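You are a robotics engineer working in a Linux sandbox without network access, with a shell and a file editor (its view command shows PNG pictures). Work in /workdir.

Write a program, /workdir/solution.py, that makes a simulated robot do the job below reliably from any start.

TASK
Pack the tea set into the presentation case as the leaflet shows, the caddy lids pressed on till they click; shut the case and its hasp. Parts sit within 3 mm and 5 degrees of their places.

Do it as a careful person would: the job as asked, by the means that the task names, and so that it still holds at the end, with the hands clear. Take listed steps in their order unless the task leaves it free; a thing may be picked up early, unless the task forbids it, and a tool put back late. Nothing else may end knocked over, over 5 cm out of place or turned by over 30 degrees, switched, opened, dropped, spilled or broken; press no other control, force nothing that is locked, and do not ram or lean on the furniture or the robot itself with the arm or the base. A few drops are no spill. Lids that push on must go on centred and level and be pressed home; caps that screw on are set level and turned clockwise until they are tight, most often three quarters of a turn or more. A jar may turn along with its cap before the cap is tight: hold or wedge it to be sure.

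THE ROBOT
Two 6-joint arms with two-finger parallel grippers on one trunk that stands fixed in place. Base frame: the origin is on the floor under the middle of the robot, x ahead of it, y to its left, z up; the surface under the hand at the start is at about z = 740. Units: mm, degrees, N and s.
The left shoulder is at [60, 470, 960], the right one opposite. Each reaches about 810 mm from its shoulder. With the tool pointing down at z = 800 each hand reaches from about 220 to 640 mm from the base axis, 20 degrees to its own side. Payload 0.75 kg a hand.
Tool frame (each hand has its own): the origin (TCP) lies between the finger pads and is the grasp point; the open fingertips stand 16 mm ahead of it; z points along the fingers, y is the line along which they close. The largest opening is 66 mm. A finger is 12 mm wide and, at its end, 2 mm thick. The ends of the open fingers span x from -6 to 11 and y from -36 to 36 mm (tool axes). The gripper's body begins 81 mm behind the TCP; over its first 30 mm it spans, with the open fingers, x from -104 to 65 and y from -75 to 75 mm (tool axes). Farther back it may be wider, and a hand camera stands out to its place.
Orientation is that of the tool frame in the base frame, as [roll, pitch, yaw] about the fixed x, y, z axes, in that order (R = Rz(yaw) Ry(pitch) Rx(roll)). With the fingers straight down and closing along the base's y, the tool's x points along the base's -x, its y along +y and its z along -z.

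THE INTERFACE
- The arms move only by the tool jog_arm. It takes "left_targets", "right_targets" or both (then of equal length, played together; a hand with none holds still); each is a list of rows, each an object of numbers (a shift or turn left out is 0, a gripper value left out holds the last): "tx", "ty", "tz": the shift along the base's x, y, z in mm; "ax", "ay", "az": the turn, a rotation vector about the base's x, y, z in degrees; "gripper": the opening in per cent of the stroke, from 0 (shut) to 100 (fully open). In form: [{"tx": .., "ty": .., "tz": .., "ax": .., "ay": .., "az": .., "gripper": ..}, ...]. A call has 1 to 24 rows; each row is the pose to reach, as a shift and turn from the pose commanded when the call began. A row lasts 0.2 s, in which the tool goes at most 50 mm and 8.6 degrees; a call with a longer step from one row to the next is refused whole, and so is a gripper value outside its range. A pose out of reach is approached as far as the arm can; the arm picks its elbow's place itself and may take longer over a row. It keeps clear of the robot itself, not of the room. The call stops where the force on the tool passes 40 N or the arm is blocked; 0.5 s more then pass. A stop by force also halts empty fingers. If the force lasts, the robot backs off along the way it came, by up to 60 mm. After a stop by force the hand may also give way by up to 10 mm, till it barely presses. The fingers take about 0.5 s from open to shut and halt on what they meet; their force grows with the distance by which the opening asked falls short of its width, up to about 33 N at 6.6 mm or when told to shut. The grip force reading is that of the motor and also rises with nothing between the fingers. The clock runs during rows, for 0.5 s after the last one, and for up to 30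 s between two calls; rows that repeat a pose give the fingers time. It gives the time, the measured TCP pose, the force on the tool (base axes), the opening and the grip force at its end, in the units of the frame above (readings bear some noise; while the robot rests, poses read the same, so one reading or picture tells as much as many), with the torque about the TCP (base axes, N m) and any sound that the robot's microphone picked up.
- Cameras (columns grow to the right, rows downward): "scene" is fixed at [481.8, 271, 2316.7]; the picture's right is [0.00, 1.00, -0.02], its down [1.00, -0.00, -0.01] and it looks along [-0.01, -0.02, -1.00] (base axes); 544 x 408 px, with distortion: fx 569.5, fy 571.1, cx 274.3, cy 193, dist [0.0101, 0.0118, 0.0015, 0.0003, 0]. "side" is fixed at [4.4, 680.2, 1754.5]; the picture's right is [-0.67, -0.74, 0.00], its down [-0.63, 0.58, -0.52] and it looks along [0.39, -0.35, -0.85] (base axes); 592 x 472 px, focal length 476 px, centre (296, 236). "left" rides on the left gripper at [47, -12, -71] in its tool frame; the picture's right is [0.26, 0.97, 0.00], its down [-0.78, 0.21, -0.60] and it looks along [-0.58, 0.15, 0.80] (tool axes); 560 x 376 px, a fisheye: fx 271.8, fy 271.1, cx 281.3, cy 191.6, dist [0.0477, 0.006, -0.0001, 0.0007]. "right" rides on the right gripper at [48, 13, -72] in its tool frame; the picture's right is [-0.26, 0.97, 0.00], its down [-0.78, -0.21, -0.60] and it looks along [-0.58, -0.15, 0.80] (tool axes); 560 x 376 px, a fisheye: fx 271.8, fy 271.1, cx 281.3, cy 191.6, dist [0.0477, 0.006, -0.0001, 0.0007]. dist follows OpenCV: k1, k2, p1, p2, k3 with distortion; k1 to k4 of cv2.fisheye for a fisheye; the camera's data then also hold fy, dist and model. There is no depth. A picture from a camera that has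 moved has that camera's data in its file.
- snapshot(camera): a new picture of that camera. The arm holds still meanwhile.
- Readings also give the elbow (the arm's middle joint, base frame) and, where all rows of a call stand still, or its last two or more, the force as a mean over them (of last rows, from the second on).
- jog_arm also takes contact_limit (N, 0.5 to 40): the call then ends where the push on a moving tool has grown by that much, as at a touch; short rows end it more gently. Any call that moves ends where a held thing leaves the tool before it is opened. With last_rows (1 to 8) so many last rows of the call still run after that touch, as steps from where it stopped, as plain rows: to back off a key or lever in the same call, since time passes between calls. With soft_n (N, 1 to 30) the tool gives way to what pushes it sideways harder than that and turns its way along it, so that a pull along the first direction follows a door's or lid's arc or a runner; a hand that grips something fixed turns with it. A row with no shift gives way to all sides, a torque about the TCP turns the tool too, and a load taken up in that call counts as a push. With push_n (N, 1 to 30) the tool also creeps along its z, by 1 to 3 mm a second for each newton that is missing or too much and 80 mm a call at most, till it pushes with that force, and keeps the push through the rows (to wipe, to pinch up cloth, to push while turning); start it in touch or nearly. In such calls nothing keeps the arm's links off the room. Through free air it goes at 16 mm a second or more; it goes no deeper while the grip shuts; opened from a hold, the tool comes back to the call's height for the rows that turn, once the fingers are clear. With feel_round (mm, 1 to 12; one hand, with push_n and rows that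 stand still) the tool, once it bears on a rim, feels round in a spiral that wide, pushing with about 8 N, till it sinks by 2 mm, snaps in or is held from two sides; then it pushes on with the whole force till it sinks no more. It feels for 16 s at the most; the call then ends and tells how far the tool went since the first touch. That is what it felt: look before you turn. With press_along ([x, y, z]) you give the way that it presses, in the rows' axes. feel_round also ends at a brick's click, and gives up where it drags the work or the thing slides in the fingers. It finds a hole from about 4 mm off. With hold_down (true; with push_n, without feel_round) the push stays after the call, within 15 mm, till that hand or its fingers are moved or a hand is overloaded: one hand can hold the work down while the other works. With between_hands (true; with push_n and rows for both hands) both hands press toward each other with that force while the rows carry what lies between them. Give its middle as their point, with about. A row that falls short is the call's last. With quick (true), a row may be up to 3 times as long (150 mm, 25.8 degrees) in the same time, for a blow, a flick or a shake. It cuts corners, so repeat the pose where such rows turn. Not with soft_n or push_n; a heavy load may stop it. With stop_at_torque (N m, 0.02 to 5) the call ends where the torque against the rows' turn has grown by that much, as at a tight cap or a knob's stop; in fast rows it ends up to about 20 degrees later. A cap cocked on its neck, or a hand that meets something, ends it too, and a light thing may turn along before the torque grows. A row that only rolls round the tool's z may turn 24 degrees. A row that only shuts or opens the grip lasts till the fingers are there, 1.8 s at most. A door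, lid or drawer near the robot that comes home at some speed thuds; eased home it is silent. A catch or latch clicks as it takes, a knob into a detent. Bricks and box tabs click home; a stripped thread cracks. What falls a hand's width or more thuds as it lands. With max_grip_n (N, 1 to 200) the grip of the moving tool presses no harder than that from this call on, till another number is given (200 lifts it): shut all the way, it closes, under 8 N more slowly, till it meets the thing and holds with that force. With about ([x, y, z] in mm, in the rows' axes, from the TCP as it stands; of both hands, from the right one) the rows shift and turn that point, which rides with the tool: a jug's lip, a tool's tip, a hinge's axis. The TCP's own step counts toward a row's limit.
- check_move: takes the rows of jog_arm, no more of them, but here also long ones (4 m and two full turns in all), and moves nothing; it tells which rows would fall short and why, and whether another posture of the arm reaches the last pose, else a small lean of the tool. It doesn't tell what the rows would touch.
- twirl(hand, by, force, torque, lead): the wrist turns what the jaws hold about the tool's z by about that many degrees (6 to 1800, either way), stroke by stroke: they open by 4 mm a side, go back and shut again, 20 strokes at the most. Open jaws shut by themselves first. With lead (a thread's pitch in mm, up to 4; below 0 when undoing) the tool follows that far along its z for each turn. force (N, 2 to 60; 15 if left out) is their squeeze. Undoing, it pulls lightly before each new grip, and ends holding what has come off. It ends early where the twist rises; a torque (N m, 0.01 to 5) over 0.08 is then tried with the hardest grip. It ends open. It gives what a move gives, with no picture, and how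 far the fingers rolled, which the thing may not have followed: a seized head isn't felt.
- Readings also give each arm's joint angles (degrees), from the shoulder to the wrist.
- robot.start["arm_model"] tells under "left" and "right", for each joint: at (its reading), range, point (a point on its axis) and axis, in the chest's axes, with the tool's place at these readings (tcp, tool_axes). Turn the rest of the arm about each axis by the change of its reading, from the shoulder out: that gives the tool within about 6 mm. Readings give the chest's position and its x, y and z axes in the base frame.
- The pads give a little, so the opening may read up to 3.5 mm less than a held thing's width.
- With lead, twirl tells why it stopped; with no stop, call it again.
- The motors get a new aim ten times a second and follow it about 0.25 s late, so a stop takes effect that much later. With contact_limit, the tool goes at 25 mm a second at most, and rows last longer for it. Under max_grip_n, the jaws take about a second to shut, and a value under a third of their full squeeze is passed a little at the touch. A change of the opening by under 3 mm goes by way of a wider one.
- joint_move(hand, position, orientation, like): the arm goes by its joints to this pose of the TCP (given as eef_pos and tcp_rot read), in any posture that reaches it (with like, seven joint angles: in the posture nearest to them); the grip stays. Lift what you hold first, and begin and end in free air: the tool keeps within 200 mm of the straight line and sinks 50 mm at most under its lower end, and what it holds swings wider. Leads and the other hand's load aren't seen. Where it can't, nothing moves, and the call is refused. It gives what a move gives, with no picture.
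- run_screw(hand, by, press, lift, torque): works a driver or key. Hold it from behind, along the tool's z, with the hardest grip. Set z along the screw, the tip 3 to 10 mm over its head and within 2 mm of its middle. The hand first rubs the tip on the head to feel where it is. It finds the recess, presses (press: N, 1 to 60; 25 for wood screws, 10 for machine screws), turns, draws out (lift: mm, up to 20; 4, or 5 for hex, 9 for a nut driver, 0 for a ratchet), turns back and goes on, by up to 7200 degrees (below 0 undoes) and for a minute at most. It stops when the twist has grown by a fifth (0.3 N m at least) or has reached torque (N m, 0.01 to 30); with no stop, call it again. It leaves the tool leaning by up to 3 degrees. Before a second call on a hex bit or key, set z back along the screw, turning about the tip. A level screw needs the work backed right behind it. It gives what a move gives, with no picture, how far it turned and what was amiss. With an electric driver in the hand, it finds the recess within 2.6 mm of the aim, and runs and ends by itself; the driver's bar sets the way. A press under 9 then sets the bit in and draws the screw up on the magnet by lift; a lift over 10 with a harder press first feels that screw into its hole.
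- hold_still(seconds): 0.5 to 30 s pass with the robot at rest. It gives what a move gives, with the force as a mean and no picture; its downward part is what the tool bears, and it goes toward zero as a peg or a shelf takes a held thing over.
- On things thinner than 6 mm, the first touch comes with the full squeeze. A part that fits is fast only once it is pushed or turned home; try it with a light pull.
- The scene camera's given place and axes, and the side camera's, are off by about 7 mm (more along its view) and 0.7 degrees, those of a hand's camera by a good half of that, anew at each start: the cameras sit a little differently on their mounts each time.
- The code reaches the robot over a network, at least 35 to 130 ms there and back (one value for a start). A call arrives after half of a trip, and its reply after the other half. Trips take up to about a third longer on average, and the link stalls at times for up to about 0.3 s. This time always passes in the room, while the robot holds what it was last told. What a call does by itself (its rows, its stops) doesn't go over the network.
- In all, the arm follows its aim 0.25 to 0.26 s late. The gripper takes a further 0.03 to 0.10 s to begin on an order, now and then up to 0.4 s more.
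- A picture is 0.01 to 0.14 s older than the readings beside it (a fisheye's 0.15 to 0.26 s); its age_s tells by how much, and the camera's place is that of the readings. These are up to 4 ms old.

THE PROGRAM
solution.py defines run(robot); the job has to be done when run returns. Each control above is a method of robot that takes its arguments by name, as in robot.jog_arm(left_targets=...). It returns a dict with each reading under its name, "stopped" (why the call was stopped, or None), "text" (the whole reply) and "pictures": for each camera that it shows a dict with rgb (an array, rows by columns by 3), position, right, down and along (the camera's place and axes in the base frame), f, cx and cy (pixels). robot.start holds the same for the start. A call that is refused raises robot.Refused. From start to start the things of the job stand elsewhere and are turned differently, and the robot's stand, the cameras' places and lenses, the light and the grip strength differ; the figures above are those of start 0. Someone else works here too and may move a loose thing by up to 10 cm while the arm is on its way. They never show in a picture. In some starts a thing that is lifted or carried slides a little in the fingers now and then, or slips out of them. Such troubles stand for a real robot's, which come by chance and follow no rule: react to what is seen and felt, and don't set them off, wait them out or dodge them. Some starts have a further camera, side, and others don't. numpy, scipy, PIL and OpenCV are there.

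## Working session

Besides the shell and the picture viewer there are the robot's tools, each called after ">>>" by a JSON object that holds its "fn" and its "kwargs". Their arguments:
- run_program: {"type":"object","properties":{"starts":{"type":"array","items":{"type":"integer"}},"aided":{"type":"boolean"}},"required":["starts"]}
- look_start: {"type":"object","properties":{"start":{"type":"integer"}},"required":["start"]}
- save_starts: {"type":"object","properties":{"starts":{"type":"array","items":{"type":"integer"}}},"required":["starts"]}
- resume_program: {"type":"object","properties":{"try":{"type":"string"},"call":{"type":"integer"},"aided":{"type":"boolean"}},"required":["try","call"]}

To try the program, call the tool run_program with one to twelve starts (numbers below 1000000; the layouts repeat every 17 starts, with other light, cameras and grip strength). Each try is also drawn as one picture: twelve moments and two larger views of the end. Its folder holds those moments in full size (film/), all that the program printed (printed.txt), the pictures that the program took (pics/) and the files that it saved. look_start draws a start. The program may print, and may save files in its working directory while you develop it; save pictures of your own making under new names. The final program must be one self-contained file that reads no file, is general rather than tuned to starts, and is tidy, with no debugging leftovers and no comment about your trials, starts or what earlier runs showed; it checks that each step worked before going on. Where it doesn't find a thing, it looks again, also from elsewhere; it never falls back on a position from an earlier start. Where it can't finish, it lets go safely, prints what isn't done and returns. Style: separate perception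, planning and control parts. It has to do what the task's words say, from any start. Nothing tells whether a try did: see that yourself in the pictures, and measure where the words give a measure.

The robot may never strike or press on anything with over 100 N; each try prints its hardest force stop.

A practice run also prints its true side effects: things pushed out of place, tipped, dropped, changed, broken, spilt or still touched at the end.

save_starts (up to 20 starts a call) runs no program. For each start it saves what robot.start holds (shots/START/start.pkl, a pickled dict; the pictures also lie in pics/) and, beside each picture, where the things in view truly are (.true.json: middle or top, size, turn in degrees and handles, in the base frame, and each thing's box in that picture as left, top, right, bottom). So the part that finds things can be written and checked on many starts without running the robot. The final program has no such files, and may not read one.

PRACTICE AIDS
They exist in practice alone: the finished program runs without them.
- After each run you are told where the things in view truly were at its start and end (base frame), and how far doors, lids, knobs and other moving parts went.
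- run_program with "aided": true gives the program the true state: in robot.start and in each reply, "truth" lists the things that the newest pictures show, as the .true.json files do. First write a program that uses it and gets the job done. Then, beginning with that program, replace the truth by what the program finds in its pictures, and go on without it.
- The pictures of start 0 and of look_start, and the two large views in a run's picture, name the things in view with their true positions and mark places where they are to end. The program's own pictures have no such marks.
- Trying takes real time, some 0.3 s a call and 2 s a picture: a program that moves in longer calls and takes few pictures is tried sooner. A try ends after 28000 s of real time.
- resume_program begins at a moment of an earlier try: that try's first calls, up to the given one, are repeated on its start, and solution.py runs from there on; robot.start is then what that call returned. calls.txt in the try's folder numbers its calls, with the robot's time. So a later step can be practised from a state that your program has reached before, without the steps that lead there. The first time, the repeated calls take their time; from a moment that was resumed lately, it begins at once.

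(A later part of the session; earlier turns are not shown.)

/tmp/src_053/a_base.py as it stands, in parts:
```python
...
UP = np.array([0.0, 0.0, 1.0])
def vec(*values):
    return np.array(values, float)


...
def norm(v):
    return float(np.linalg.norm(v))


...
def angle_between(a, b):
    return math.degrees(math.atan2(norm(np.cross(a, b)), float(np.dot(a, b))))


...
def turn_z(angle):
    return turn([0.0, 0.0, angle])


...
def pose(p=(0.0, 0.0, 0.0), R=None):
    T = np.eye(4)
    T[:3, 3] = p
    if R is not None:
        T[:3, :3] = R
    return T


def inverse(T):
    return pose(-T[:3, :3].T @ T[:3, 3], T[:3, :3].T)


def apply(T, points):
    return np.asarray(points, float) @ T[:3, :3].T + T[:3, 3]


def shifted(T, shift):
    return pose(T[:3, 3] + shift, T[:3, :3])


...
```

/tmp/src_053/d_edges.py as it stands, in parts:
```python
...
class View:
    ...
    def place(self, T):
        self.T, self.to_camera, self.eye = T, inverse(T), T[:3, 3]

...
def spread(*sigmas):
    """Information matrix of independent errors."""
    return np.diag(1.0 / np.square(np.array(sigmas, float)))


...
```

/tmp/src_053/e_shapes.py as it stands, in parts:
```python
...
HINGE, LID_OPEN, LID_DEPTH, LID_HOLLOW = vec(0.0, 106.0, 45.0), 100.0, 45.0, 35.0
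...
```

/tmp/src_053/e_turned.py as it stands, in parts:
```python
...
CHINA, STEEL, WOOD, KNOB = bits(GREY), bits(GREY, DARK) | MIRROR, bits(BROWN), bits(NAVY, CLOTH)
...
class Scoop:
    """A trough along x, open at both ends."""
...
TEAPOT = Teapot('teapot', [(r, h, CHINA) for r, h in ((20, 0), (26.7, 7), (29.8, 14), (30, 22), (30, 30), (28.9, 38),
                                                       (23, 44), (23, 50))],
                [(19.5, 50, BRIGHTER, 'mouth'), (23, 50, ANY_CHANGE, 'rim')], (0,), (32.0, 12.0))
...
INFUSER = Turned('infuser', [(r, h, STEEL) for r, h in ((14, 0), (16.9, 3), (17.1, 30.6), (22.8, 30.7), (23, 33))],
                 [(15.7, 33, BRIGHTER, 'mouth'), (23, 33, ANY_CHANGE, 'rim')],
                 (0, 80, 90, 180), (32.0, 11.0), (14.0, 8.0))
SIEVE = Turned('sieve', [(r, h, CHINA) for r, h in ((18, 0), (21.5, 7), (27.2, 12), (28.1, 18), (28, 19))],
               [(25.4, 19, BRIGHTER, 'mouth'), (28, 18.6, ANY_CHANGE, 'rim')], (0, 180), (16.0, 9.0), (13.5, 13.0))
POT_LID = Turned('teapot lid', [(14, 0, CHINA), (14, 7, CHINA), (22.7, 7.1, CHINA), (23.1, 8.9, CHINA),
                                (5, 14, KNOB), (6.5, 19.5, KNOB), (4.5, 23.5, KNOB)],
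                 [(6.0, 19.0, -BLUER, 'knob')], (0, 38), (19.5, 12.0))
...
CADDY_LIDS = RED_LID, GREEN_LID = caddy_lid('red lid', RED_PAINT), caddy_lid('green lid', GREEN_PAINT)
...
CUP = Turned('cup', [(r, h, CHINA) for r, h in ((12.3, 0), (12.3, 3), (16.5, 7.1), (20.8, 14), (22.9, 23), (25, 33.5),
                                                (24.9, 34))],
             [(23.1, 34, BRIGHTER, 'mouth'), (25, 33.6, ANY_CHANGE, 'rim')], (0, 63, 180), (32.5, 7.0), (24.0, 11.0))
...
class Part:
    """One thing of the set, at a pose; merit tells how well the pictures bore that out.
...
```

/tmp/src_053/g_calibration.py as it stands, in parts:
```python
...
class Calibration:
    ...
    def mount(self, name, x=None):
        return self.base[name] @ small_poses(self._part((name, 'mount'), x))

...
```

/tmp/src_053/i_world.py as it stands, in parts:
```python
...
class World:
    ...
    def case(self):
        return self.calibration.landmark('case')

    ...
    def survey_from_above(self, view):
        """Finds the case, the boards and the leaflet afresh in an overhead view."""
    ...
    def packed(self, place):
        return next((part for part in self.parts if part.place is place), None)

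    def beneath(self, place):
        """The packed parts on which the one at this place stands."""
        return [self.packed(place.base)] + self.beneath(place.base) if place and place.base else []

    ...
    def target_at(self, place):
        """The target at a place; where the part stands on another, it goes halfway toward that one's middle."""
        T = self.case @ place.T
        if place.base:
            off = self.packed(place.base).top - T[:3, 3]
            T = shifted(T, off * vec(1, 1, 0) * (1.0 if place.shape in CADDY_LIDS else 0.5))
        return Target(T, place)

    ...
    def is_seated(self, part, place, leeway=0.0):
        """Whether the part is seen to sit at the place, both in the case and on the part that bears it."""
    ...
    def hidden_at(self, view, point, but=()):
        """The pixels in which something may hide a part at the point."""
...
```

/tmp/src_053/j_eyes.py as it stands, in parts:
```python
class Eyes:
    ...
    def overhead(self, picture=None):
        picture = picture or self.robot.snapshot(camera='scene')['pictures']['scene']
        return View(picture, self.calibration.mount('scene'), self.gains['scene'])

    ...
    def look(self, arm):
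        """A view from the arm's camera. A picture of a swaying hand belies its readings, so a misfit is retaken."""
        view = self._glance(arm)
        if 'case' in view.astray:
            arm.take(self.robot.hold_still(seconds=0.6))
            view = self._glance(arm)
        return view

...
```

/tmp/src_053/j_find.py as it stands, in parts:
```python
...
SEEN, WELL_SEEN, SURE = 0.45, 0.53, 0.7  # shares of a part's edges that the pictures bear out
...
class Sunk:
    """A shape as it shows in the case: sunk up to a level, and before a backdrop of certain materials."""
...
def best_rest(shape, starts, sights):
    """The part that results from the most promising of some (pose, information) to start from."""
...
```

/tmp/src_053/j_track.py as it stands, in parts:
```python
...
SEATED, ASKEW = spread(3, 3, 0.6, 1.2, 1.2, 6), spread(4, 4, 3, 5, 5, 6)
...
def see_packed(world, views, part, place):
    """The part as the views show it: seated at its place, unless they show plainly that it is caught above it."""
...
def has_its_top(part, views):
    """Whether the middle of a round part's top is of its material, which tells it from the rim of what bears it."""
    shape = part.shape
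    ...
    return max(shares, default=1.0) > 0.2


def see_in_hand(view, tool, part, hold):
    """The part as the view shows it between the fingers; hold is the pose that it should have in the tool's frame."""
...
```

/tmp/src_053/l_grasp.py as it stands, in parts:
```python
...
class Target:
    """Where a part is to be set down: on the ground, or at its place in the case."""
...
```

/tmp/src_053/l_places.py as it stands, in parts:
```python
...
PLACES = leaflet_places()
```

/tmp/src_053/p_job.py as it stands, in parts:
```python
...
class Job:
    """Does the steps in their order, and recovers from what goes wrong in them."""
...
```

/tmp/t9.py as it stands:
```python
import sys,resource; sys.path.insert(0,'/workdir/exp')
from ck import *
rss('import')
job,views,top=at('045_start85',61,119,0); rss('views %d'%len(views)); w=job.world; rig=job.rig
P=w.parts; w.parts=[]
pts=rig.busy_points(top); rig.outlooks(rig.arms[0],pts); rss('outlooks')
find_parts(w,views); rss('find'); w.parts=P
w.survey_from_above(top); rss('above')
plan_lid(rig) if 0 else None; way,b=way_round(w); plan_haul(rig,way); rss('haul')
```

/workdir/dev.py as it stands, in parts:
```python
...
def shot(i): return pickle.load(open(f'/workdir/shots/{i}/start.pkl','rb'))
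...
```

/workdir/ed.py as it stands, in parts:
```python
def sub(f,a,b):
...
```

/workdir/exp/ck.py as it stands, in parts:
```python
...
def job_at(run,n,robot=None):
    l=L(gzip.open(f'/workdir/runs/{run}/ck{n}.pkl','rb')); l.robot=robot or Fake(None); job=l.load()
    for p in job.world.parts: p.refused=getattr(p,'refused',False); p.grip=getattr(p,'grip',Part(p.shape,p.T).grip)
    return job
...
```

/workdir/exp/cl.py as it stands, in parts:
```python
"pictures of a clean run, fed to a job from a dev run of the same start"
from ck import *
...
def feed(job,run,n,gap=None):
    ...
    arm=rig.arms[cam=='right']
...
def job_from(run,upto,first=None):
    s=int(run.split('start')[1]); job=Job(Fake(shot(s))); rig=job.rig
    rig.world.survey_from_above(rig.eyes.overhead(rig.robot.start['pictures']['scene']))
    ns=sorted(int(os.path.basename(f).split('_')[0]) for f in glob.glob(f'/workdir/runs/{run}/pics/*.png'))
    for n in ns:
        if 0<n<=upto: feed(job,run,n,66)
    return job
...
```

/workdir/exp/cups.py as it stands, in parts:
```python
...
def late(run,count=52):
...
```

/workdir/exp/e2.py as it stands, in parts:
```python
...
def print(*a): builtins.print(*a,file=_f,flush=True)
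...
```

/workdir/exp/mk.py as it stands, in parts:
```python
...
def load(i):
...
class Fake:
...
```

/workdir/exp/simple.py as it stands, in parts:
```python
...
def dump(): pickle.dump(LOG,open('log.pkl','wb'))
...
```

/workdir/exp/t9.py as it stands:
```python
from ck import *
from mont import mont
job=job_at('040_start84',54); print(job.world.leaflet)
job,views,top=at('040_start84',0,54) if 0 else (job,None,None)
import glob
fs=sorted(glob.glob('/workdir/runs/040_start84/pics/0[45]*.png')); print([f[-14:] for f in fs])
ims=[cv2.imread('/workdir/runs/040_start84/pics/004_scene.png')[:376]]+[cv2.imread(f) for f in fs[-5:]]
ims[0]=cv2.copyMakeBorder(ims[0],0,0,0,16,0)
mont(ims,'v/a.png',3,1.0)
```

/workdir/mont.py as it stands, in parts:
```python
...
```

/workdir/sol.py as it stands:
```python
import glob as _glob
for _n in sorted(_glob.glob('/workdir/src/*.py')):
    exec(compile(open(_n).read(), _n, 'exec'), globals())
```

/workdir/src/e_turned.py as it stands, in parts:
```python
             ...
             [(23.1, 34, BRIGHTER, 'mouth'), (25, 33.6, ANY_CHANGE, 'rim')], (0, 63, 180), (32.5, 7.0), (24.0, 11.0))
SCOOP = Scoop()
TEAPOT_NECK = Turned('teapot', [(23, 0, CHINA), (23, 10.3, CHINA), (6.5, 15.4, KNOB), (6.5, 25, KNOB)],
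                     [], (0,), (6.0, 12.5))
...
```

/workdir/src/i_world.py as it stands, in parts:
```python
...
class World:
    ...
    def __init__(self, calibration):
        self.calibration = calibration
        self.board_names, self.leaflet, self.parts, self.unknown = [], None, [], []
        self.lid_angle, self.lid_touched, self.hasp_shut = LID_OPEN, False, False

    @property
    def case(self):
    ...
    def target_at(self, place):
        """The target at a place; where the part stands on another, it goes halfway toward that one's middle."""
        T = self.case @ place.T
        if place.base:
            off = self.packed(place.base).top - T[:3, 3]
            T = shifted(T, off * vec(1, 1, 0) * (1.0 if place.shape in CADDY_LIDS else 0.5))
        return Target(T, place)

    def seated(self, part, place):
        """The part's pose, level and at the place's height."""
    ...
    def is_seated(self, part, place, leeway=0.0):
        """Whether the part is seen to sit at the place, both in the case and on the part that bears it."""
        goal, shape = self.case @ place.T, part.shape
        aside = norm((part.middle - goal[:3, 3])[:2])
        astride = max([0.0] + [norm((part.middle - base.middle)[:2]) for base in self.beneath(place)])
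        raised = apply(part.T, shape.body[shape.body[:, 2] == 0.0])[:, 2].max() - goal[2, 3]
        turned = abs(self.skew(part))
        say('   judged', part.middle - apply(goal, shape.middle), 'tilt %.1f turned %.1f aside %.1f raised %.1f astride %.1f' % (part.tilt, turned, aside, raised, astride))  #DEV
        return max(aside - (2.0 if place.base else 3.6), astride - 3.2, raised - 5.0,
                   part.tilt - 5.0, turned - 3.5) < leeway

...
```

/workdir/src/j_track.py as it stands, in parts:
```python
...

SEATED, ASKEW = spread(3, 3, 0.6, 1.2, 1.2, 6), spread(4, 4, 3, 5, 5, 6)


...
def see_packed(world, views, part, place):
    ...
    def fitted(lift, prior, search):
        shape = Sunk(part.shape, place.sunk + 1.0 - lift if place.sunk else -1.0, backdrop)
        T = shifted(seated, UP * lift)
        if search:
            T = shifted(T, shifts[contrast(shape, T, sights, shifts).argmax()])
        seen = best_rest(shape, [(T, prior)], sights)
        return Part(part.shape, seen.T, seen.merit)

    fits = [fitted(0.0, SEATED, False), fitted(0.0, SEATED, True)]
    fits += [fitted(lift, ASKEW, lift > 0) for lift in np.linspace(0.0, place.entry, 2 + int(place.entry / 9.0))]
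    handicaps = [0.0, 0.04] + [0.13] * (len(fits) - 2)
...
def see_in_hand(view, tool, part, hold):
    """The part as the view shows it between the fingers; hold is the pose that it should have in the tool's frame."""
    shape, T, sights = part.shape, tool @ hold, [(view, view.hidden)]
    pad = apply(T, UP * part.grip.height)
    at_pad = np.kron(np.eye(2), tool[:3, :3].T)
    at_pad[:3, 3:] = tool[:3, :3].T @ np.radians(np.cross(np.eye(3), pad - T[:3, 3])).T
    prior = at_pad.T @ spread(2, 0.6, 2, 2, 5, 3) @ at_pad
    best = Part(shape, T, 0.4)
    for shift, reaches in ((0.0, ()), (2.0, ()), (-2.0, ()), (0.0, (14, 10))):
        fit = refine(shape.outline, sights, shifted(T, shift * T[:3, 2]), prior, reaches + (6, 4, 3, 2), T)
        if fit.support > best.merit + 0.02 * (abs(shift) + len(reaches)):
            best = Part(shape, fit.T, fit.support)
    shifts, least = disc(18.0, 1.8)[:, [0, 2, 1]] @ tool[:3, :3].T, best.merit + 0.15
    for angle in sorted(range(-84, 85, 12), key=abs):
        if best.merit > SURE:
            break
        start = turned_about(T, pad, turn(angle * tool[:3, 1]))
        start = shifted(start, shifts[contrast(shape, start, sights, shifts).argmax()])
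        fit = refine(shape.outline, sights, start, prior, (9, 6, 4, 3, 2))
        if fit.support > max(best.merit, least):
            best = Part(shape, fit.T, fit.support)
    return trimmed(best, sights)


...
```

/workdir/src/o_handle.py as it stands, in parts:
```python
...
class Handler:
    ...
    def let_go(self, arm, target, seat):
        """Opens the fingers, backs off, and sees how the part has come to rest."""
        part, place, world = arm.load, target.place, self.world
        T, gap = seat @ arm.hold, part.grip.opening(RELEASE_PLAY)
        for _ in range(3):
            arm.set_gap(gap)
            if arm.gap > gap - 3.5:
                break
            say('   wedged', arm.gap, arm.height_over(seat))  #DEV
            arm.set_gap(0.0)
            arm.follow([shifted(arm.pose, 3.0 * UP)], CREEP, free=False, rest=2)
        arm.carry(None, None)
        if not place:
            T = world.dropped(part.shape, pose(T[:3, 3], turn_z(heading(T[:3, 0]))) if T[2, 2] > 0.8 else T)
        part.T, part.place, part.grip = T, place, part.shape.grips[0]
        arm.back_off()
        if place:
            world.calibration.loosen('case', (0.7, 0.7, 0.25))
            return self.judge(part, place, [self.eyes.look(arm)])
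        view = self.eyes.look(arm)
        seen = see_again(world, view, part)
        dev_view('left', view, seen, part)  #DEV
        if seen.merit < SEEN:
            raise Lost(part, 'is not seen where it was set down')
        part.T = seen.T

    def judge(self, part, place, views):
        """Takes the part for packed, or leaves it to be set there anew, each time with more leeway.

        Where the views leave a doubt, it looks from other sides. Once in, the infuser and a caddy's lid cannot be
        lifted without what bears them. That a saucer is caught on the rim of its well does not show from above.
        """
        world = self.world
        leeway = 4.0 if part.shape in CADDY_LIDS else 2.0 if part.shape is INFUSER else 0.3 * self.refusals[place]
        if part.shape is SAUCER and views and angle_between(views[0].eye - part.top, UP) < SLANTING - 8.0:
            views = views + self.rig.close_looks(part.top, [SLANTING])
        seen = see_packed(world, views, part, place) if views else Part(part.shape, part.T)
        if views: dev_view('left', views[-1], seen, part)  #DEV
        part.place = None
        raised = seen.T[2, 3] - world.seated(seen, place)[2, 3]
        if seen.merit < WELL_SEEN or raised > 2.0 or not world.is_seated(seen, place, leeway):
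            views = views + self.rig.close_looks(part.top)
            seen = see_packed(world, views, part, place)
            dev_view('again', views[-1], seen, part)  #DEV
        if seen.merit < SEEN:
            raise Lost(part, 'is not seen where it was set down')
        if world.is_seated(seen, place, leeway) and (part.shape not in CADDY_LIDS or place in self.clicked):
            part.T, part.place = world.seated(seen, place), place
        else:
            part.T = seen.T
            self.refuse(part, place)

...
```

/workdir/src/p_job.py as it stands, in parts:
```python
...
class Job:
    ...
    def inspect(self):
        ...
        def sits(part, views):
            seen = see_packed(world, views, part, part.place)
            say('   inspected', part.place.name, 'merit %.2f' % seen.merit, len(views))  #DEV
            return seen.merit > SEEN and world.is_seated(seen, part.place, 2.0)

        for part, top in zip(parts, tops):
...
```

View /workdir/v/a.png

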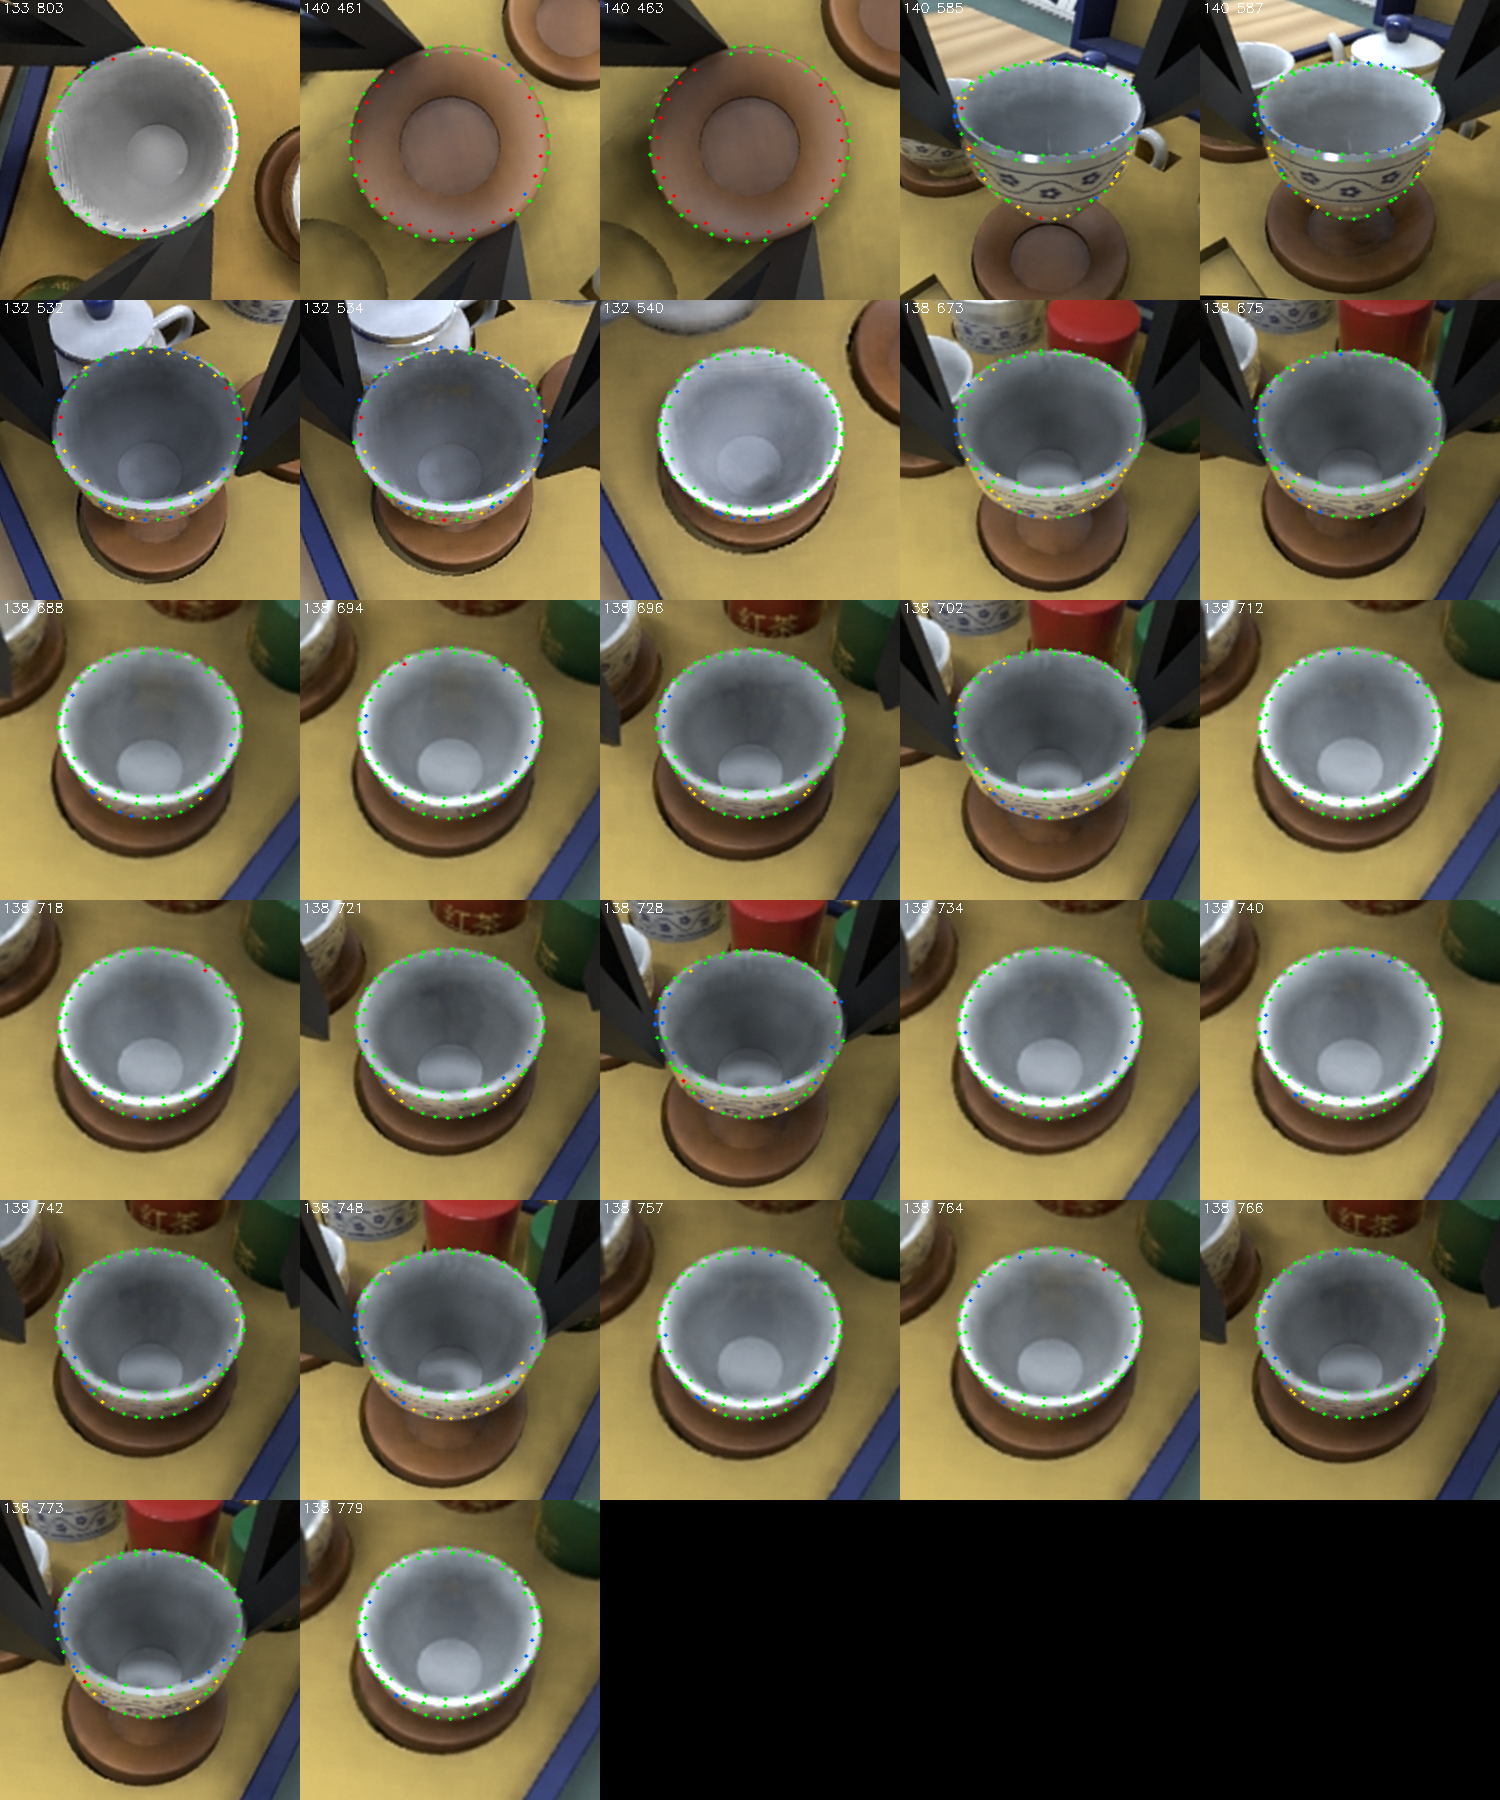

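```bash
cd /workdir && cat > exp/loose.py <<'E'
"every hand view of a clean run: free fits of whichever part stands uppermost at each place"
from cl import *
import io,contextlib
LOOSE=spread(8,8,1.5,15,15,6)
out=[]
for run in sys.argv[2:]:
    s=int(run.split('start')[1]); job=Job(Fake(shot(s))); rig=job.rig; W=job.world; C=rig.calibration
    W.survey_from_above(rig.eyes.overhead(rig.robot.start['pictures']['scene']))
    ns=sorted((int(os.path.basename(f).split('_')[0]),'scene' in f) for f in glob.glob(f'/workdir/runs/{run}/pics/*.png'))
    ns=[a for a in ns if a[0]>0][:-8]; k=0
    for n,sc in ns:
        with contextlib.redirect_stdout(io.StringIO()):
            try: v=feed(job,run,n,58)
            except Trouble: continue
        if sc or 'case' in v.astray: continue
        tool=v.T@inverse(C.mount(v.side))
        for pl in PLACES[max(k-1,0):k+2]:
            part=Part(pl.shape,W.case@pl.T); g=apply(inverse(tool),apply(part.T,UP*part.grip.height))
            if abs(g[0])>25 or abs(g[1])>8 or not 55<g[2]<85: continue
            ben=[b for b in W.beneath(pl) if b]+[W.packed(pl)]
            sights=[(v,W.hidden_at(v,part.top,[part]+ben))]
            sh=Sunk(part.shape,pl.sunk+1 if pl.sunk else -1,CHINA if part.shape in (POT_LID,SIEVE) else 0)
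            a=max((best_rest(sh,[(part.T@pose(R=turn_z(y)),SEATED)],sights) for y in ((0,180) if pl.shape is TEAPOT else (0,))),key=lambda p:p.merit)
            if a.merit<0.5 or pl.base and not has_its_top(Part(pl.shape,a.T),[v]): continue
            b=best_rest(sh,[(a.T,LOOSE)],sights)
            T=inverse(W.case)@b.T; e=apply(inverse(W.case),v.eye)-apply(pl.T,UP*part.shape.height)
            out.append((s,pl.name,n,angle_between(e,UP),norm(e),a.merit,b.merit,b.tilt,*(apply(T,part.shape.middle)-apply(pl.T,part.shape.middle)),*(apply(inverse(W.case),a.middle)-apply(pl.T,part.shape.middle))))
            while k<=PLACES.index(pl):
                q=Part(PLACES[k].shape,W.case@PLACES[k].T); q.place=PLACES[k]; W.parts.append(q); k+=1
    print(run,k,flush=True)
pickle.dump(out,open('/tmp/l_%s.pkl'%sys.argv[1],'wb'))
E
time (./py exp/loose.py a 055_start{132,133,135,136,137,138} & ./py exp/loose.py b 055_start{139,140,141,142,143,144} 052_start119; wait)
cat > /tmp/s.py <<'E'
import pickle,numpy as np,collections
np.set_printoptions(precision=1,suppress=True,linewidth=220)
R=pickle.load(open('/tmp/l_a.pkl','rb'))+pickle.load(open('/tmp/l_b.pkl','rb'))
for name in sorted({r[1].rstrip(' 1234') for r in R}):
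    Q=[r for r in R if r[1].rstrip(' 1234')==name]; A=np.array([r[2:] for r in Q])
    print(name,len(A),'tilt pct 50/90',np.percentile(A[:,5],[50,90]),'aside',np.percentile(np.hypot(A[:,6],A[:,7]),[50,90]),np.percentile(np.hypot(A[:,9],A[:,10]),[50,90]))
    for r in Q:
        if r[7]>3: print('     ',r[:3],'slant %.0f merits %.2f %.2f tilt %.1f'%(r[3],r[5],r[6],r[7]),np.array(r[8:11]))
E
python3 /tmp/s.py
```

```text
055_start139 18
055_start132 18
055_start140 17
055_start133 18
055_start141 18
055_start135 18
055_start142 18
055_start136 18
055_start143 18
055_start137 18
055_start144 18
055_start138 18
052_start119 18
cup 96 tilt pct 50/90 [0.9 3.6] aside [1.8 2.9] [1.9 2.8]
      (132, 'cup 1', 540) slant 19 merits 0.78 0.78 tilt 4.7 [ 0.6 -0.4  0.7]
      (133, 'cup 4', 811) slant 16 merits 0.63 0.76 tilt 10.2 [-2.8  1.1  1.9]
      (140, 'cup 2', 597) slant 50 merits 0.60 0.76 tilt 5.2 [-2.   1.1  1. ]
      (119, 'cup 4', 725) slant 20 merits 0.65 0.73 tilt 7.6 [-1.9 -1.1  3.3]
      (119, 'cup 4', 744) slant 17 merits 0.60 0.73 tilt 7.6 [-0.1  2.4  3.2]
      (119, 'cup 4', 751) slant 22 merits 0.58 0.71 tilt 7.7 [-0.1  1.7  2.9]
      (119, 'cup 4', 813) slant 23 merits 0.64 0.64 tilt 8.3 [-1.5  1.1  1.6]
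      (119, 'cup 4', 833) slant 17 merits 0.68 0.73 tilt 6.8 [-1.6  2.   2.8]
      (119, 'cup 4', 839) slant 19 merits 0.64 0.64 tilt 7.2 [-1.3  1.9  2.1]
      (119, 'cup 4', 855) slant 18 merits 0.67 0.75 tilt 7.8 [-0.1 -0.4  3.4]
green caddy 13 tilt pct 50/90 [1.8 4.2] aside [1.3 1.8] [1.  1.4]
      (135, 'green caddy', 515) slant 21 merits 0.63 0.57 tilt 4.3 [-0.8  1.   0.2]
      (136, 'green caddy', 359) slant 6 merits 0.65 0.66 tilt 4.2 [ 0.   1.4 -0.4]
      (139, 'green caddy', 307) slant 7 merits 0.56 0.62 tilt 4.5 [-1.7  0.  -0.7]
      (144, 'green caddy', 357) slant 20 merits 0.59 0.57 tilt 3.4 [ 1.2  0.4 -0.1]
green lid 13 tilt pct 50/90 [0.9 2.1] aside [1.5 1.8] [1.8 2.1]
      (135, 'green lid', 583) slant 9 merits 0.77 0.73 tilt 3.7 [ 0.3  2.4 -0. ]
infuser 13 tilt pct 50/90 [1.1 4.3] aside [1.7 2.7] [1.3 2.2]
      (138, 'infuser', 247) slant 19 merits 0.69 0.66 tilt 3.2 [-0.5 -2.6 -0.5]
      (140, 'infuser', 196) slant 9 merits 0.76 0.74 tilt 4.6 [ 2.1 -2.3 -1.1]
      (144, 'infuser', 223) slant 10 merits 0.81 0.78 tilt 6.6 [ 1.4 -2.3 -0.6]
pitcher 13 tilt pct 50/90 [0.7 1.2] aside [1.3 2. ] [1.4 2. ]
red caddy 13 tilt pct 50/90 [0.7 1.7] aside [1.3 1.9] [1.2 1.6]
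red lid 13 tilt pct 50/90 [0.9 1.2] aside [1.4 2. ] [1.6 2.2]
saucer 53 tilt pct 50/90 [2.4 7.5] aside [1.2 1.8] [1.1 1.8]
      (132, 'saucer 4', 472) slant 20 merits 0.61 0.69 tilt 8.8 [-1.2  1.2  2.2]
      (133, 'saucer 3', 510) slant 22 merits 0.68 0.66 tilt 3.7 [0.6 0.3 0.3]
      (133, 'saucer 4', 534) slant 21 merits 0.70 0.71 tilt 6.1 [ 0.2 -0.8  0.5]
      (135, 'saucer 3', 650) slant 19 merits 0.71 0.67 tilt 3.8 [-0.1  1.3 -0.2]
      (135, 'saucer 4', 673) slant 19 merits 0.71 0.69 tilt 3.5 [-0.5  1.3 -0.1]
      (136, 'saucer 1', 429) slant 18 merits 0.73 0.70 tilt 3.0 [-0.7  1.8 -0.2]
      (136, 'saucer 2', 452) slant 7 merits 0.74 0.72 tilt 10.6 [-0.5  0.2 -1.3]
      (136, 'saucer 3', 489) slant 19 merits 0.73 0.69 tilt 4.5 [ 1.7  0.4 -0.4]
      (136, 'saucer 4', 514) slant 14 merits 0.77 0.72 tilt 3.4 [-0.6 -0.4 -0.4]
      (137, 'saucer 3', 538) slant 5 merits 0.71 0.70 tilt 5.5 [-0.4 -0.1  0.2]
      (137, 'saucer 4', 559) slant 20 merits 0.70 0.68 tilt 3.0 [-0.2  0.5 -0.4]
      (140, 'saucer 2', 471) slant 16 merits 0.72 0.68 tilt 3.7 [ 0.1 -0.6 -0.4]
      (140, 'saucer 4', 519) slant 19 merits 0.68 0.69 tilt 4.9 [ 0.2 -0.2 -0.2]
      (141, 'saucer 1', 343) slant 7 merits 0.76 0.77 tilt 7.9 [ 0.3 -0.4 -0.1]
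      (142, 'saucer 1', 348) slant 5 merits 0.71 0.78 tilt 7.6 [ 0.7  1.3 -0.1]
      (144, 'saucer 2', 511) slant 6 merits 0.78 0.78 tilt 6.3 [-1.1  1.5 -0.9]
      (144, 'saucer 4', 559) slant 17 merits 0.70 0.71 tilt 3.9 [ 0.4 -0.5 -0. ]
      (119, 'saucer 2', 488) slant 5 merits 0.74 0.78 tilt 11.3 [ 1.5  0.2 -0.3]
      (119, 'saucer 3', 525) slant 19 merits 0.69 0.71 tilt 7.0 [-0.8 -0.1  0.6]
      (119, 'saucer 4', 550) slant 4 merits 0.58 0.71 tilt 8.3 [ 1.8 -0.8  1.7]
scoop 12 tilt pct 50/90 [1.7 4. ] aside [1.5 2.6] [1.3 2.3]
      (137, 'scoop', 704) slant 17 merits 0.88 0.85 tilt 4.2 [ 0.5 -0.1  0.5]
      (138, 'scoop', 814) slant 18 merits 0.89 0.86 tilt 4.1 [ 0.7 -0.1 -0.1]
      (119, 'scoop', 896) slant 17 merits 0.84 0.84 tilt 3.3 [-0.6 -1.6  0.6]
sieve 19 tilt pct 50/90 [0.3 0.7] aside [1.9 2.4] [1.8 2.3]
teapot 13 tilt pct 50/90 [0.6 1.1] aside [1.  1.7] [1.  1.7]
teapot lid 19 tilt pct 50/90 [1.4 2.1] aside [1.5 3. ] [1.6 3. ]
real	3m44.014s
user	6m57.285s
sys	0m12.438s
```

```bash
cd /workdir && cat > /tmp/e.py <<'E'
from ed import *
sub('j_track','''SEATED, ASKEW = spread(3, 3, 0.6, 1.2, 1.2, 6), spread(4, 4, 3, 5, 5, 6)
''','''SEATED, ASKEW, LEANING = spread(3, 3, 0.6, 1.2, 1.2, 6), spread(4, 4, 3, 5, 5, 6), spread(8, 8, 1.5, 15, 15, 6)
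''')
sub('j_track','''        seen = best_rest(shape, [(T, prior)], sights)
        return Part(part.shape, seen.T, seen.merit)
''','''        seen = best_rest(shape, [(T, prior)], sights)
        if part.shape in BOWLS:
            seen = best_rest(shape, [(seen.T, LEANING)], sights)
        return Part(part.shape, seen.T, seen.merit)
''')
sub('j_track','''    prior = at_pad.T @ spread(2, 0.6, 2, 2, 5, 3) @ at_pad
''','''    prior = at_pad.T @ spread(2, 0.6, 2, *((6, 10, 6) if shape is CUP else (2, 5, 3))) @ at_pad
''')
sub('e_turned','''SCOOP = Scoop()
''','''BOWLS = (CUP, SIEVE)  # they can rest at any slight lean, which their mouths show plainly
SCOOP = Scoop()
''')
sub('i_world','''                   part.tilt - 5.0, turned - 3.5) < leeway''','''                   part.tilt - (3.0 if shape in BOWLS else 5.0), turned - 3.5) < leeway''')
sub('i_world','''        self.lid_angle, self.lid_touched, self.hasp_shut = LID_OPEN, False, False
''','''        self.lid_angle, self.lid_touched, self.hasp_shut = LID_OPEN, False, False
        self.allowances = {}  # for some places, a shift of the aim against earlier misses
''')
sub('i_world','''        return Target(T, place)

''','''        return Target(shifted(T, self.allowances.get(place, 0.0 * UP)), place)

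    def allow_for(self, part, place):
        """Shifts the aim at the place against the way in which the part has narrowly missed it."""
        allowance = self.allowances.get(place, 0.0 * UP)
        miss = (part.middle + allowance - self.target_at(place).T[:3, 3]) * vec(1, 1, 0)
        if norm(miss) < 4.0:
            self.allowances[place] = allowance - 0.5 * miss

''')
sub('o_handle','''            return self.judge(part, place, [self.eyes.look(arm)])
''','''            self.judge(part, place, [self.eyes.look(arm)])
            if part.shape is CUP and not part.place:
                world.allow_for(part, place)
            return
''')
sub('o_handle','''    def judge(self, part, place, views):
        """Takes the part for packed, or leaves it to be set there anew, each time with more leeway.

        Where the views leave a doubt, it looks from other sides. Once in, the infuser and a caddy's lid cannot be
        lifted without what bears them. That a saucer is caught on the rim of its well does not show from above.
        """
        world = self.world
        leeway = 4.0 if part.shape in CADDY_LIDS else 2.0 if part.shape is INFUSER else 0.3 * self.refusals[place]
''','''    def leeway(self, place):
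        """It grows with each refusal. Once in, the infuser and a caddy's lid cannot be lifted without their bases."""
        return 4.0 if place.shape in CADDY_LIDS else 2.0 if place.shape is INFUSER else 0.3 * self.refusals[place]

    def judge(self, part, place, views):
        """Takes the part for packed, or leaves it to be set there anew.

        Where the views leave a doubt, it looks from other sides. That a saucer is caught on the rim of its well does
        not show from above.
        """
        world, leeway = self.world, self.leeway(place)
''')
sub('p_job','''            return seen.merit > SEEN and world.is_seated(seen, part.place, 2.0)
''','''            leeway = 1.0 + self.handler.leeway(part.place) if part.shape is CUP else 2.0
            return seen.merit > SEEN and world.is_seated(seen, part.place, leeway)
''')
E
cat ed.py; PYTHONPATH=/workdir python3 /tmp/e.py; grep -n "^def shifted" -A6 src/a_base.py; grep -v "jog_arm$\|snapshot$" runs/055_start132/calls.txt | head; grep -n "class Target" -A14 src/l_grasp.py
```

```text
def sub(f,a,b):
    f='/workdir/'+f; s=open(f).read(); assert s.count(a)==1,(f,a,s.count(a)); open(f,'w').write(s.replace(a,b))
def cut(f,a,b,new=''):
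    "replace from marker a up to (not including) marker b (None: end of file)"
    f='/workdir/'+f; s=open(f).read(); assert s.count(a)==1,(f,a,s.count(a)); i=s.index(a); j=len(s) if b is None else s.index(b,i+1); open(f,'w').write(s[:i]+new+s[j:])
def add(f,t): open('/workdir/'+f,'a').write(t)
83:def shifted(T, shift):
84-    return pose(T[:3, 3] + shift, T[:3, :3])
85-
86-
87-def turned_about(T, point, R):
88-    return pose(point + R @ (T[:3, 3] - point), R @ T[:3, :3])
89-
77:class Target:
78-    """Where a part is to be set down: on the ground, or at its place in the case."""
79-
80-    def __init__(self, T, place=None):
81-        self.T, self.place = T, place
82-        self.entry, self.sunk = (place.entry, place.sunk) if place else (0.0, 0.0)
83-
84-    def poses(self, shape, linkage):
85-        """The target's pose, in each of the turns about the upright that will do."""
86-        turns = [0.0, 180.0] if shape is SCOOP else [0.0]
87-        if shape.round and self.T[2, 2] > 0.5:
88-            turns = np.arange(0, 360, 15.0) + linkage.azimuth(self.T[:3, 3]) - heading(self.T[:3, 0])
89-        return np.array([turned_about(self.T, self.T[:3, 3], turn_z(angle)) for angle in turns])
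90-
91-Traceback (most recent call last):
  File "/tmp/e.py", line 2, in <module>
    sub('j_track','''SEATED, ASKEW = spread(3, 3, 0.6, 1.2, 1.2, 6), spread(4, 4, 3, 5, 5, 6)
    ~~~^^^^^^^^^^^^^^^^^^^^^^^^^^^^^^^^^^^^^^^^^^^^^^^^^^^^^^^^^^^^^^^^^^^^^^^^^^^^^^^^^^^^^^
    ''','''SEATED, ASKEW, LEANING = spread(3, 3, 0.6, 1.2, 1.2, 6), spread(4, 4, 3, 5, 5, 6), spread(8, 8, 1.5, 15, 15, 6)
    ^^^^^^^^^^^^^^^^^^^^^^^^^^^^^^^^^^^^^^^^^^^^^^^^^^^^^^^^^^^^^^^^^^^^^^^^^^^^^^^^^^^^^^^^^^^^^^^^^^^^^^^^^^^^^^^^^^^^^^
    ''')
    ^^^^
  File "/workdir/ed.py", line 2, in sub
    f='/workdir/'+f; s=open(f).read(); assert s.count(a)==1,(f,a,s.count(a)); open(f,'w').write(s.replace(a,b))
                       ~~~~^^^
FileNotFoundError: [Errno 2] No such file or directory: '/workdir/j_track'
```

```bash
cd /workdir && python3 - <<'E'
s=open('/tmp/e.py').read()
s=s.replace("from ed import *","import ed\ndef sub(f,a,b): ed.sub('src/%s.py'%f,a,b)")
i=s.index("sub('o_handle','''            return self.judge"); j=s.index("sub('o_handle','''    def judge")
s=s[:i]+"""sub('o_handle','''            saucer.place, saucer.refused = None, False
''','''            saucer.place, saucer.refused = None, False
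        elif part.shape is CUP:
            self.world.allow_for(part, place)
''')
"""+s[j:]
open('/tmp/e.py','w').write(s)
E
PYTHONPATH=/workdir python3 /tmp/e.py && cat > exp/cups5.py <<'E'
from cups import *
for s,k,ns in ((133,4,(811,)),(133,4,(837,840)),(140,2,(597,)),(132,1,(540,)),(136,1,(558,))):
    job,views=late('055_start%d'%s,60); W=job.world; pl=PLACES[12+k]; part=W.packed(pl); V={v.n:v for v in views}
    seen=see_packed(W,[V[n] for n in ns],part,pl); print(s,k,ns,'%.2f tilt %.1f'%(seen.merit,seen.tilt),W.is_seated(seen,pl),W.is_seated(seen,pl,1.0))
    if ns==(811,):
        v=V[803]; tool=v.T@inverse(job.rig.calibration.mount(v.side)); T=shifted(part.T,apply(tool,vec(1.5,0,7))-apply(part.T,UP*32.5)); hold=inverse(tool)@T
        for i in range(2):
            p=see_in_hand(v,tool,part,hold); hold=inverse(tool)@p.T; print('  held %.2f tilt %.1f'%(p.merit,p.tilt))
E
./py exp/cups5.py; cat runs/055_start132/printed.txt; sed -n 1,3p runs/055_start132/calls.txt; python3 - <<'E'
import glob,subprocess
fs=[]
for r in sorted(glob.glob('runs/055_*')):
    p=sorted([f for f in glob.glob(r+'/pics/*.png') if 'left' in f or 'right' in f],key=lambda f:int(f.split('/')[-1].split('_')[0])); fs.append(p[-1])
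subprocess.run(['./py','mont.py','v/a.png','4','0.7']+fs)
E
```

```text
133 4 (811,) 0.77 tilt 10.1 False False
  held 0.77 tilt 10.6
  held 0.77 tilt 11.2
133 4 (837, 840) 0.69 tilt 11.3 False False
140 2 (597,) 0.77 tilt 5.2 False False
132 1 (540,) 0.78 tilt 4.7 False False
136 1 (558,) 0.78 tilt 1.7 True True
The tea set is packed; the case and its hasp are shut.
1 4.6 s jog_arm
2 7.4 s jog_arm
3 7.5 s snapshot
```

View /workdir/v/a.png

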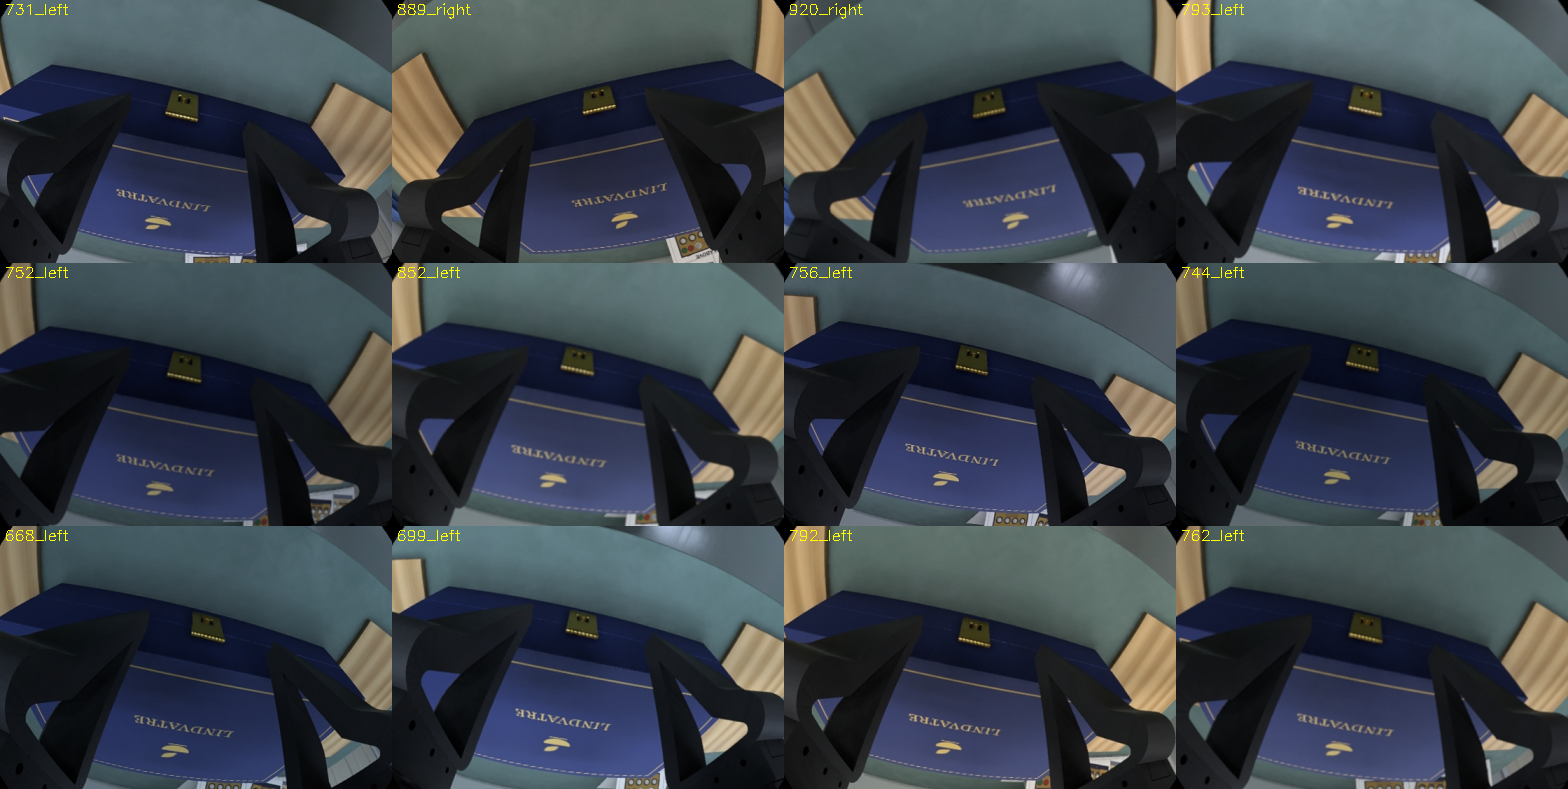

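```bash
cd /workdir && (timeout 100 ./py exp/mock.py 5 2>&1 | tail -3); ./final; cp solution.py /tmp/solution_056.py; rm -rf /tmp/src_056; cp -r src /tmp/src_056
```

```text
    return Target(shifted(T, self.allowances.get(place, 0.0 * UP)), place)
                             ^^^^^^^^^^^^^^^
AttributeError: 'World' object has no attribute 'allowances'
3726 solution.py
undefined self top
unused arg eye outline
unused local weights __init__
unused local weights __init__
unused local weights explain
unused local weights explain
longest 120 over 120: 0 over 130: 0
```

```bash
cd /workdir && sed -i "s/^    for p in job.world.parts: p.refused=/    job.world.allowances=getattr(job.world,'allowances',{})\n&/" exp/ck.py && (timeout 200 ./py exp/mock.py 5 2>&1 | tail -3)
```

```text
    return Target(shifted(T, self.allowances.get(place, 0.0 * UP)), place)
                             ^^^^^^^^^^^^^^^
AttributeError: 'World' object has no attribute 'allowances'
```

```bash
cd /workdir && cat exp/mock.py | head -70
```

```text
"planning-level dry run: perfect arms, perception stubbed"
import sys,types
from mk import *
import sol
G=vars(sol)
class Mock:
    class Refused(Exception): pass
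    def __init__(s,rig,start):
        s.rig=rig; s.start=start; s.n=0; s.t=0; s.snaps=0
        s.T={a.side:a.linkage.tool(a.angles) for a in rig.arms}; s.gap={a.side:66. for a in rig.arms}; s.last=s.reply()
        for a in rig.arms: a.drive.command=s.T[a.side]; a.robot=s; a.drive.x[:]=0; a.drive.learn=lambda *a:None; a.drive.restart=lambda *a:None
        rig.robot=rig.eyes.robot=s
    def note(s,*a,**k): pass
    def reply(s):
        o=dict(stopped=None,text='',time_s=s.t)
        for k,T in s.T.items(): o.update({k+'_eef_pos':T[:3,3].copy(),k+'_tcp_rot':Rotation.from_matrix(T[:3,:3]).as_euler('xyz',degrees=True),k+'_finger_gap':s.gap[k],k+'_force':[0,0,0],k+'_finger_force':0.})
        s.last=o; return o
    def jog_arm(s,**k):
        s.n+=1
        for side in SIDES:
            rows=k.get(side+'_targets')
            if rows:
                assert len(rows)<=24; s.t+=.2*len(rows)+.5; r=rows[-1]; s.T[side]=moved(s.T[side],np.array([r.get(x,0) for x in ROW_KEYS]))
                if 'gripper' in r:
                    s.gap0=s.gap[side]; s.gap[side]=r['gripper']*.66
                    if r['gripper']==0 and 'max_grip_n' in k:
                        arm=s.rig.arms[side=='right']; p=min(s.rig.world.parts,key=lambda p:norm(p.middle-arm.pose[:3,3]))
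                        s.gap[side]=26 if s.rig.world.lid_touched else p.grip.width-1 if k['max_grip_n']<100 else s.gap0-14
        o=s.reply()
        o['heard']='snap' if s.n%2==0 else None
        return o
    def hold_still(s,**k): return s.reply()
    def snapshot(s,camera):
        s.n+=1; s.snaps+=1; p=dict(s.start['pictures'][camera])
        if camera!='scene':
            C=s.T[camera]@s.rig.calibration.base[camera]; p.update(position=C[:3,3],right=C[:3,0],down=C[:3,1],along=C[:3,2])
        return dict(s.reply(),pictures={camera:p})
DEEP='deep' in sys.argv
def stub(name,f):
    orig=G[name]
    def g(*a,**k):
        if DEEP: orig(*a,**k)
        return f(*a,**k)
    G[name]=g
stub('see_again',lambda w,v,p,*a,**k:Part(p.shape,w.dropped(p.shape,pose(p.T[:3,3],turn_onto(p.T[:3,2],UP)@p.T[:3,:3])) if 1<p.tilt<22 and getattr(p,'touched',0) else p.T,.9))
stub('see_packed',lambda w,v,p,*a,**k:Part(p.shape,p.T,.9))
def _ih(v,tool,part,hold): return Part(part.shape,tool@hold,.9)
stub('see_in_hand',_ih)
_carry=Arm.carry
def carry(s,p,h):
    if p: p.touched=1
    _carry(s,p,h)
Arm.carry=carry
def locate(s,v): v.support={}; v.astray=[]; v.anchor=s.world.case
Eyes.locate=locate
VERB='v' in sys.argv
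G['say']=lambda *a:print(*a) if VERB or not str(a[0]).startswith('  ') else None
G['dev_trouble']=lambda e:(print('!!',e),isinstance(e,Trouble) or __import__('traceback').print_exc())
G['dev_view']=G['checkpoint']=G['dev_note']=G['dev_snap']=lambda *a,**k:None
def _hasp(w,v):
    w.looks=getattr(w,'looks',0)+1; return (5,np.zeros(3)) if w.looks<3 else (90,np.zeros(3))
G['see_hasp']=_hasp
def mock_rig(i):
    rig,D=rig_of(i); return rig,Mock(rig,next(calls_of(RUNS[i]))[2])

def stock(s): raise SystemExit('stock wanted: '+str([x.name for x in s.world.missing()]))
Rig.take_stock=stock
def bearings(s):
    for a in s.arms: s.park(a)
Rig.get_bearings=bearings
```

```bash
cd /workdir && sed -i "s/    rig,D=rig_of(i); return rig,Mock/    rig,D=rig_of(i); rig.world.allowances={}; return rig,Mock/" exp/mock.py && (timeout 200 ./py exp/mock.py 5 2>&1 | tail -2); cat > /tmp/t.py <<'E'
from cups import *
job,views=late('055_start140',60); W=job.world; pl=PLACES[14]; part=W.packed(pl); V={v.n:v for v in views}
job.rig.close_looks=lambda *a:[]
job.handler.judge(part,pl,[V[597]]); print(part.place,part.refused,W.allowances.values(),part.tilt)
E
cp /tmp/t.py exp/t9.py; sed -i '1a sol.dev_view=lambda *a:None' exp/t9.py; ./py exp/t9.py; cmp solution.py /tmp/solution_056.py
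```

```text
FAILED stock wanted: ['infuser']
calls 70 cpu 23
None True dict_values([array([-0.6, -1. ,  0. ])]) 5.235338315154762
```

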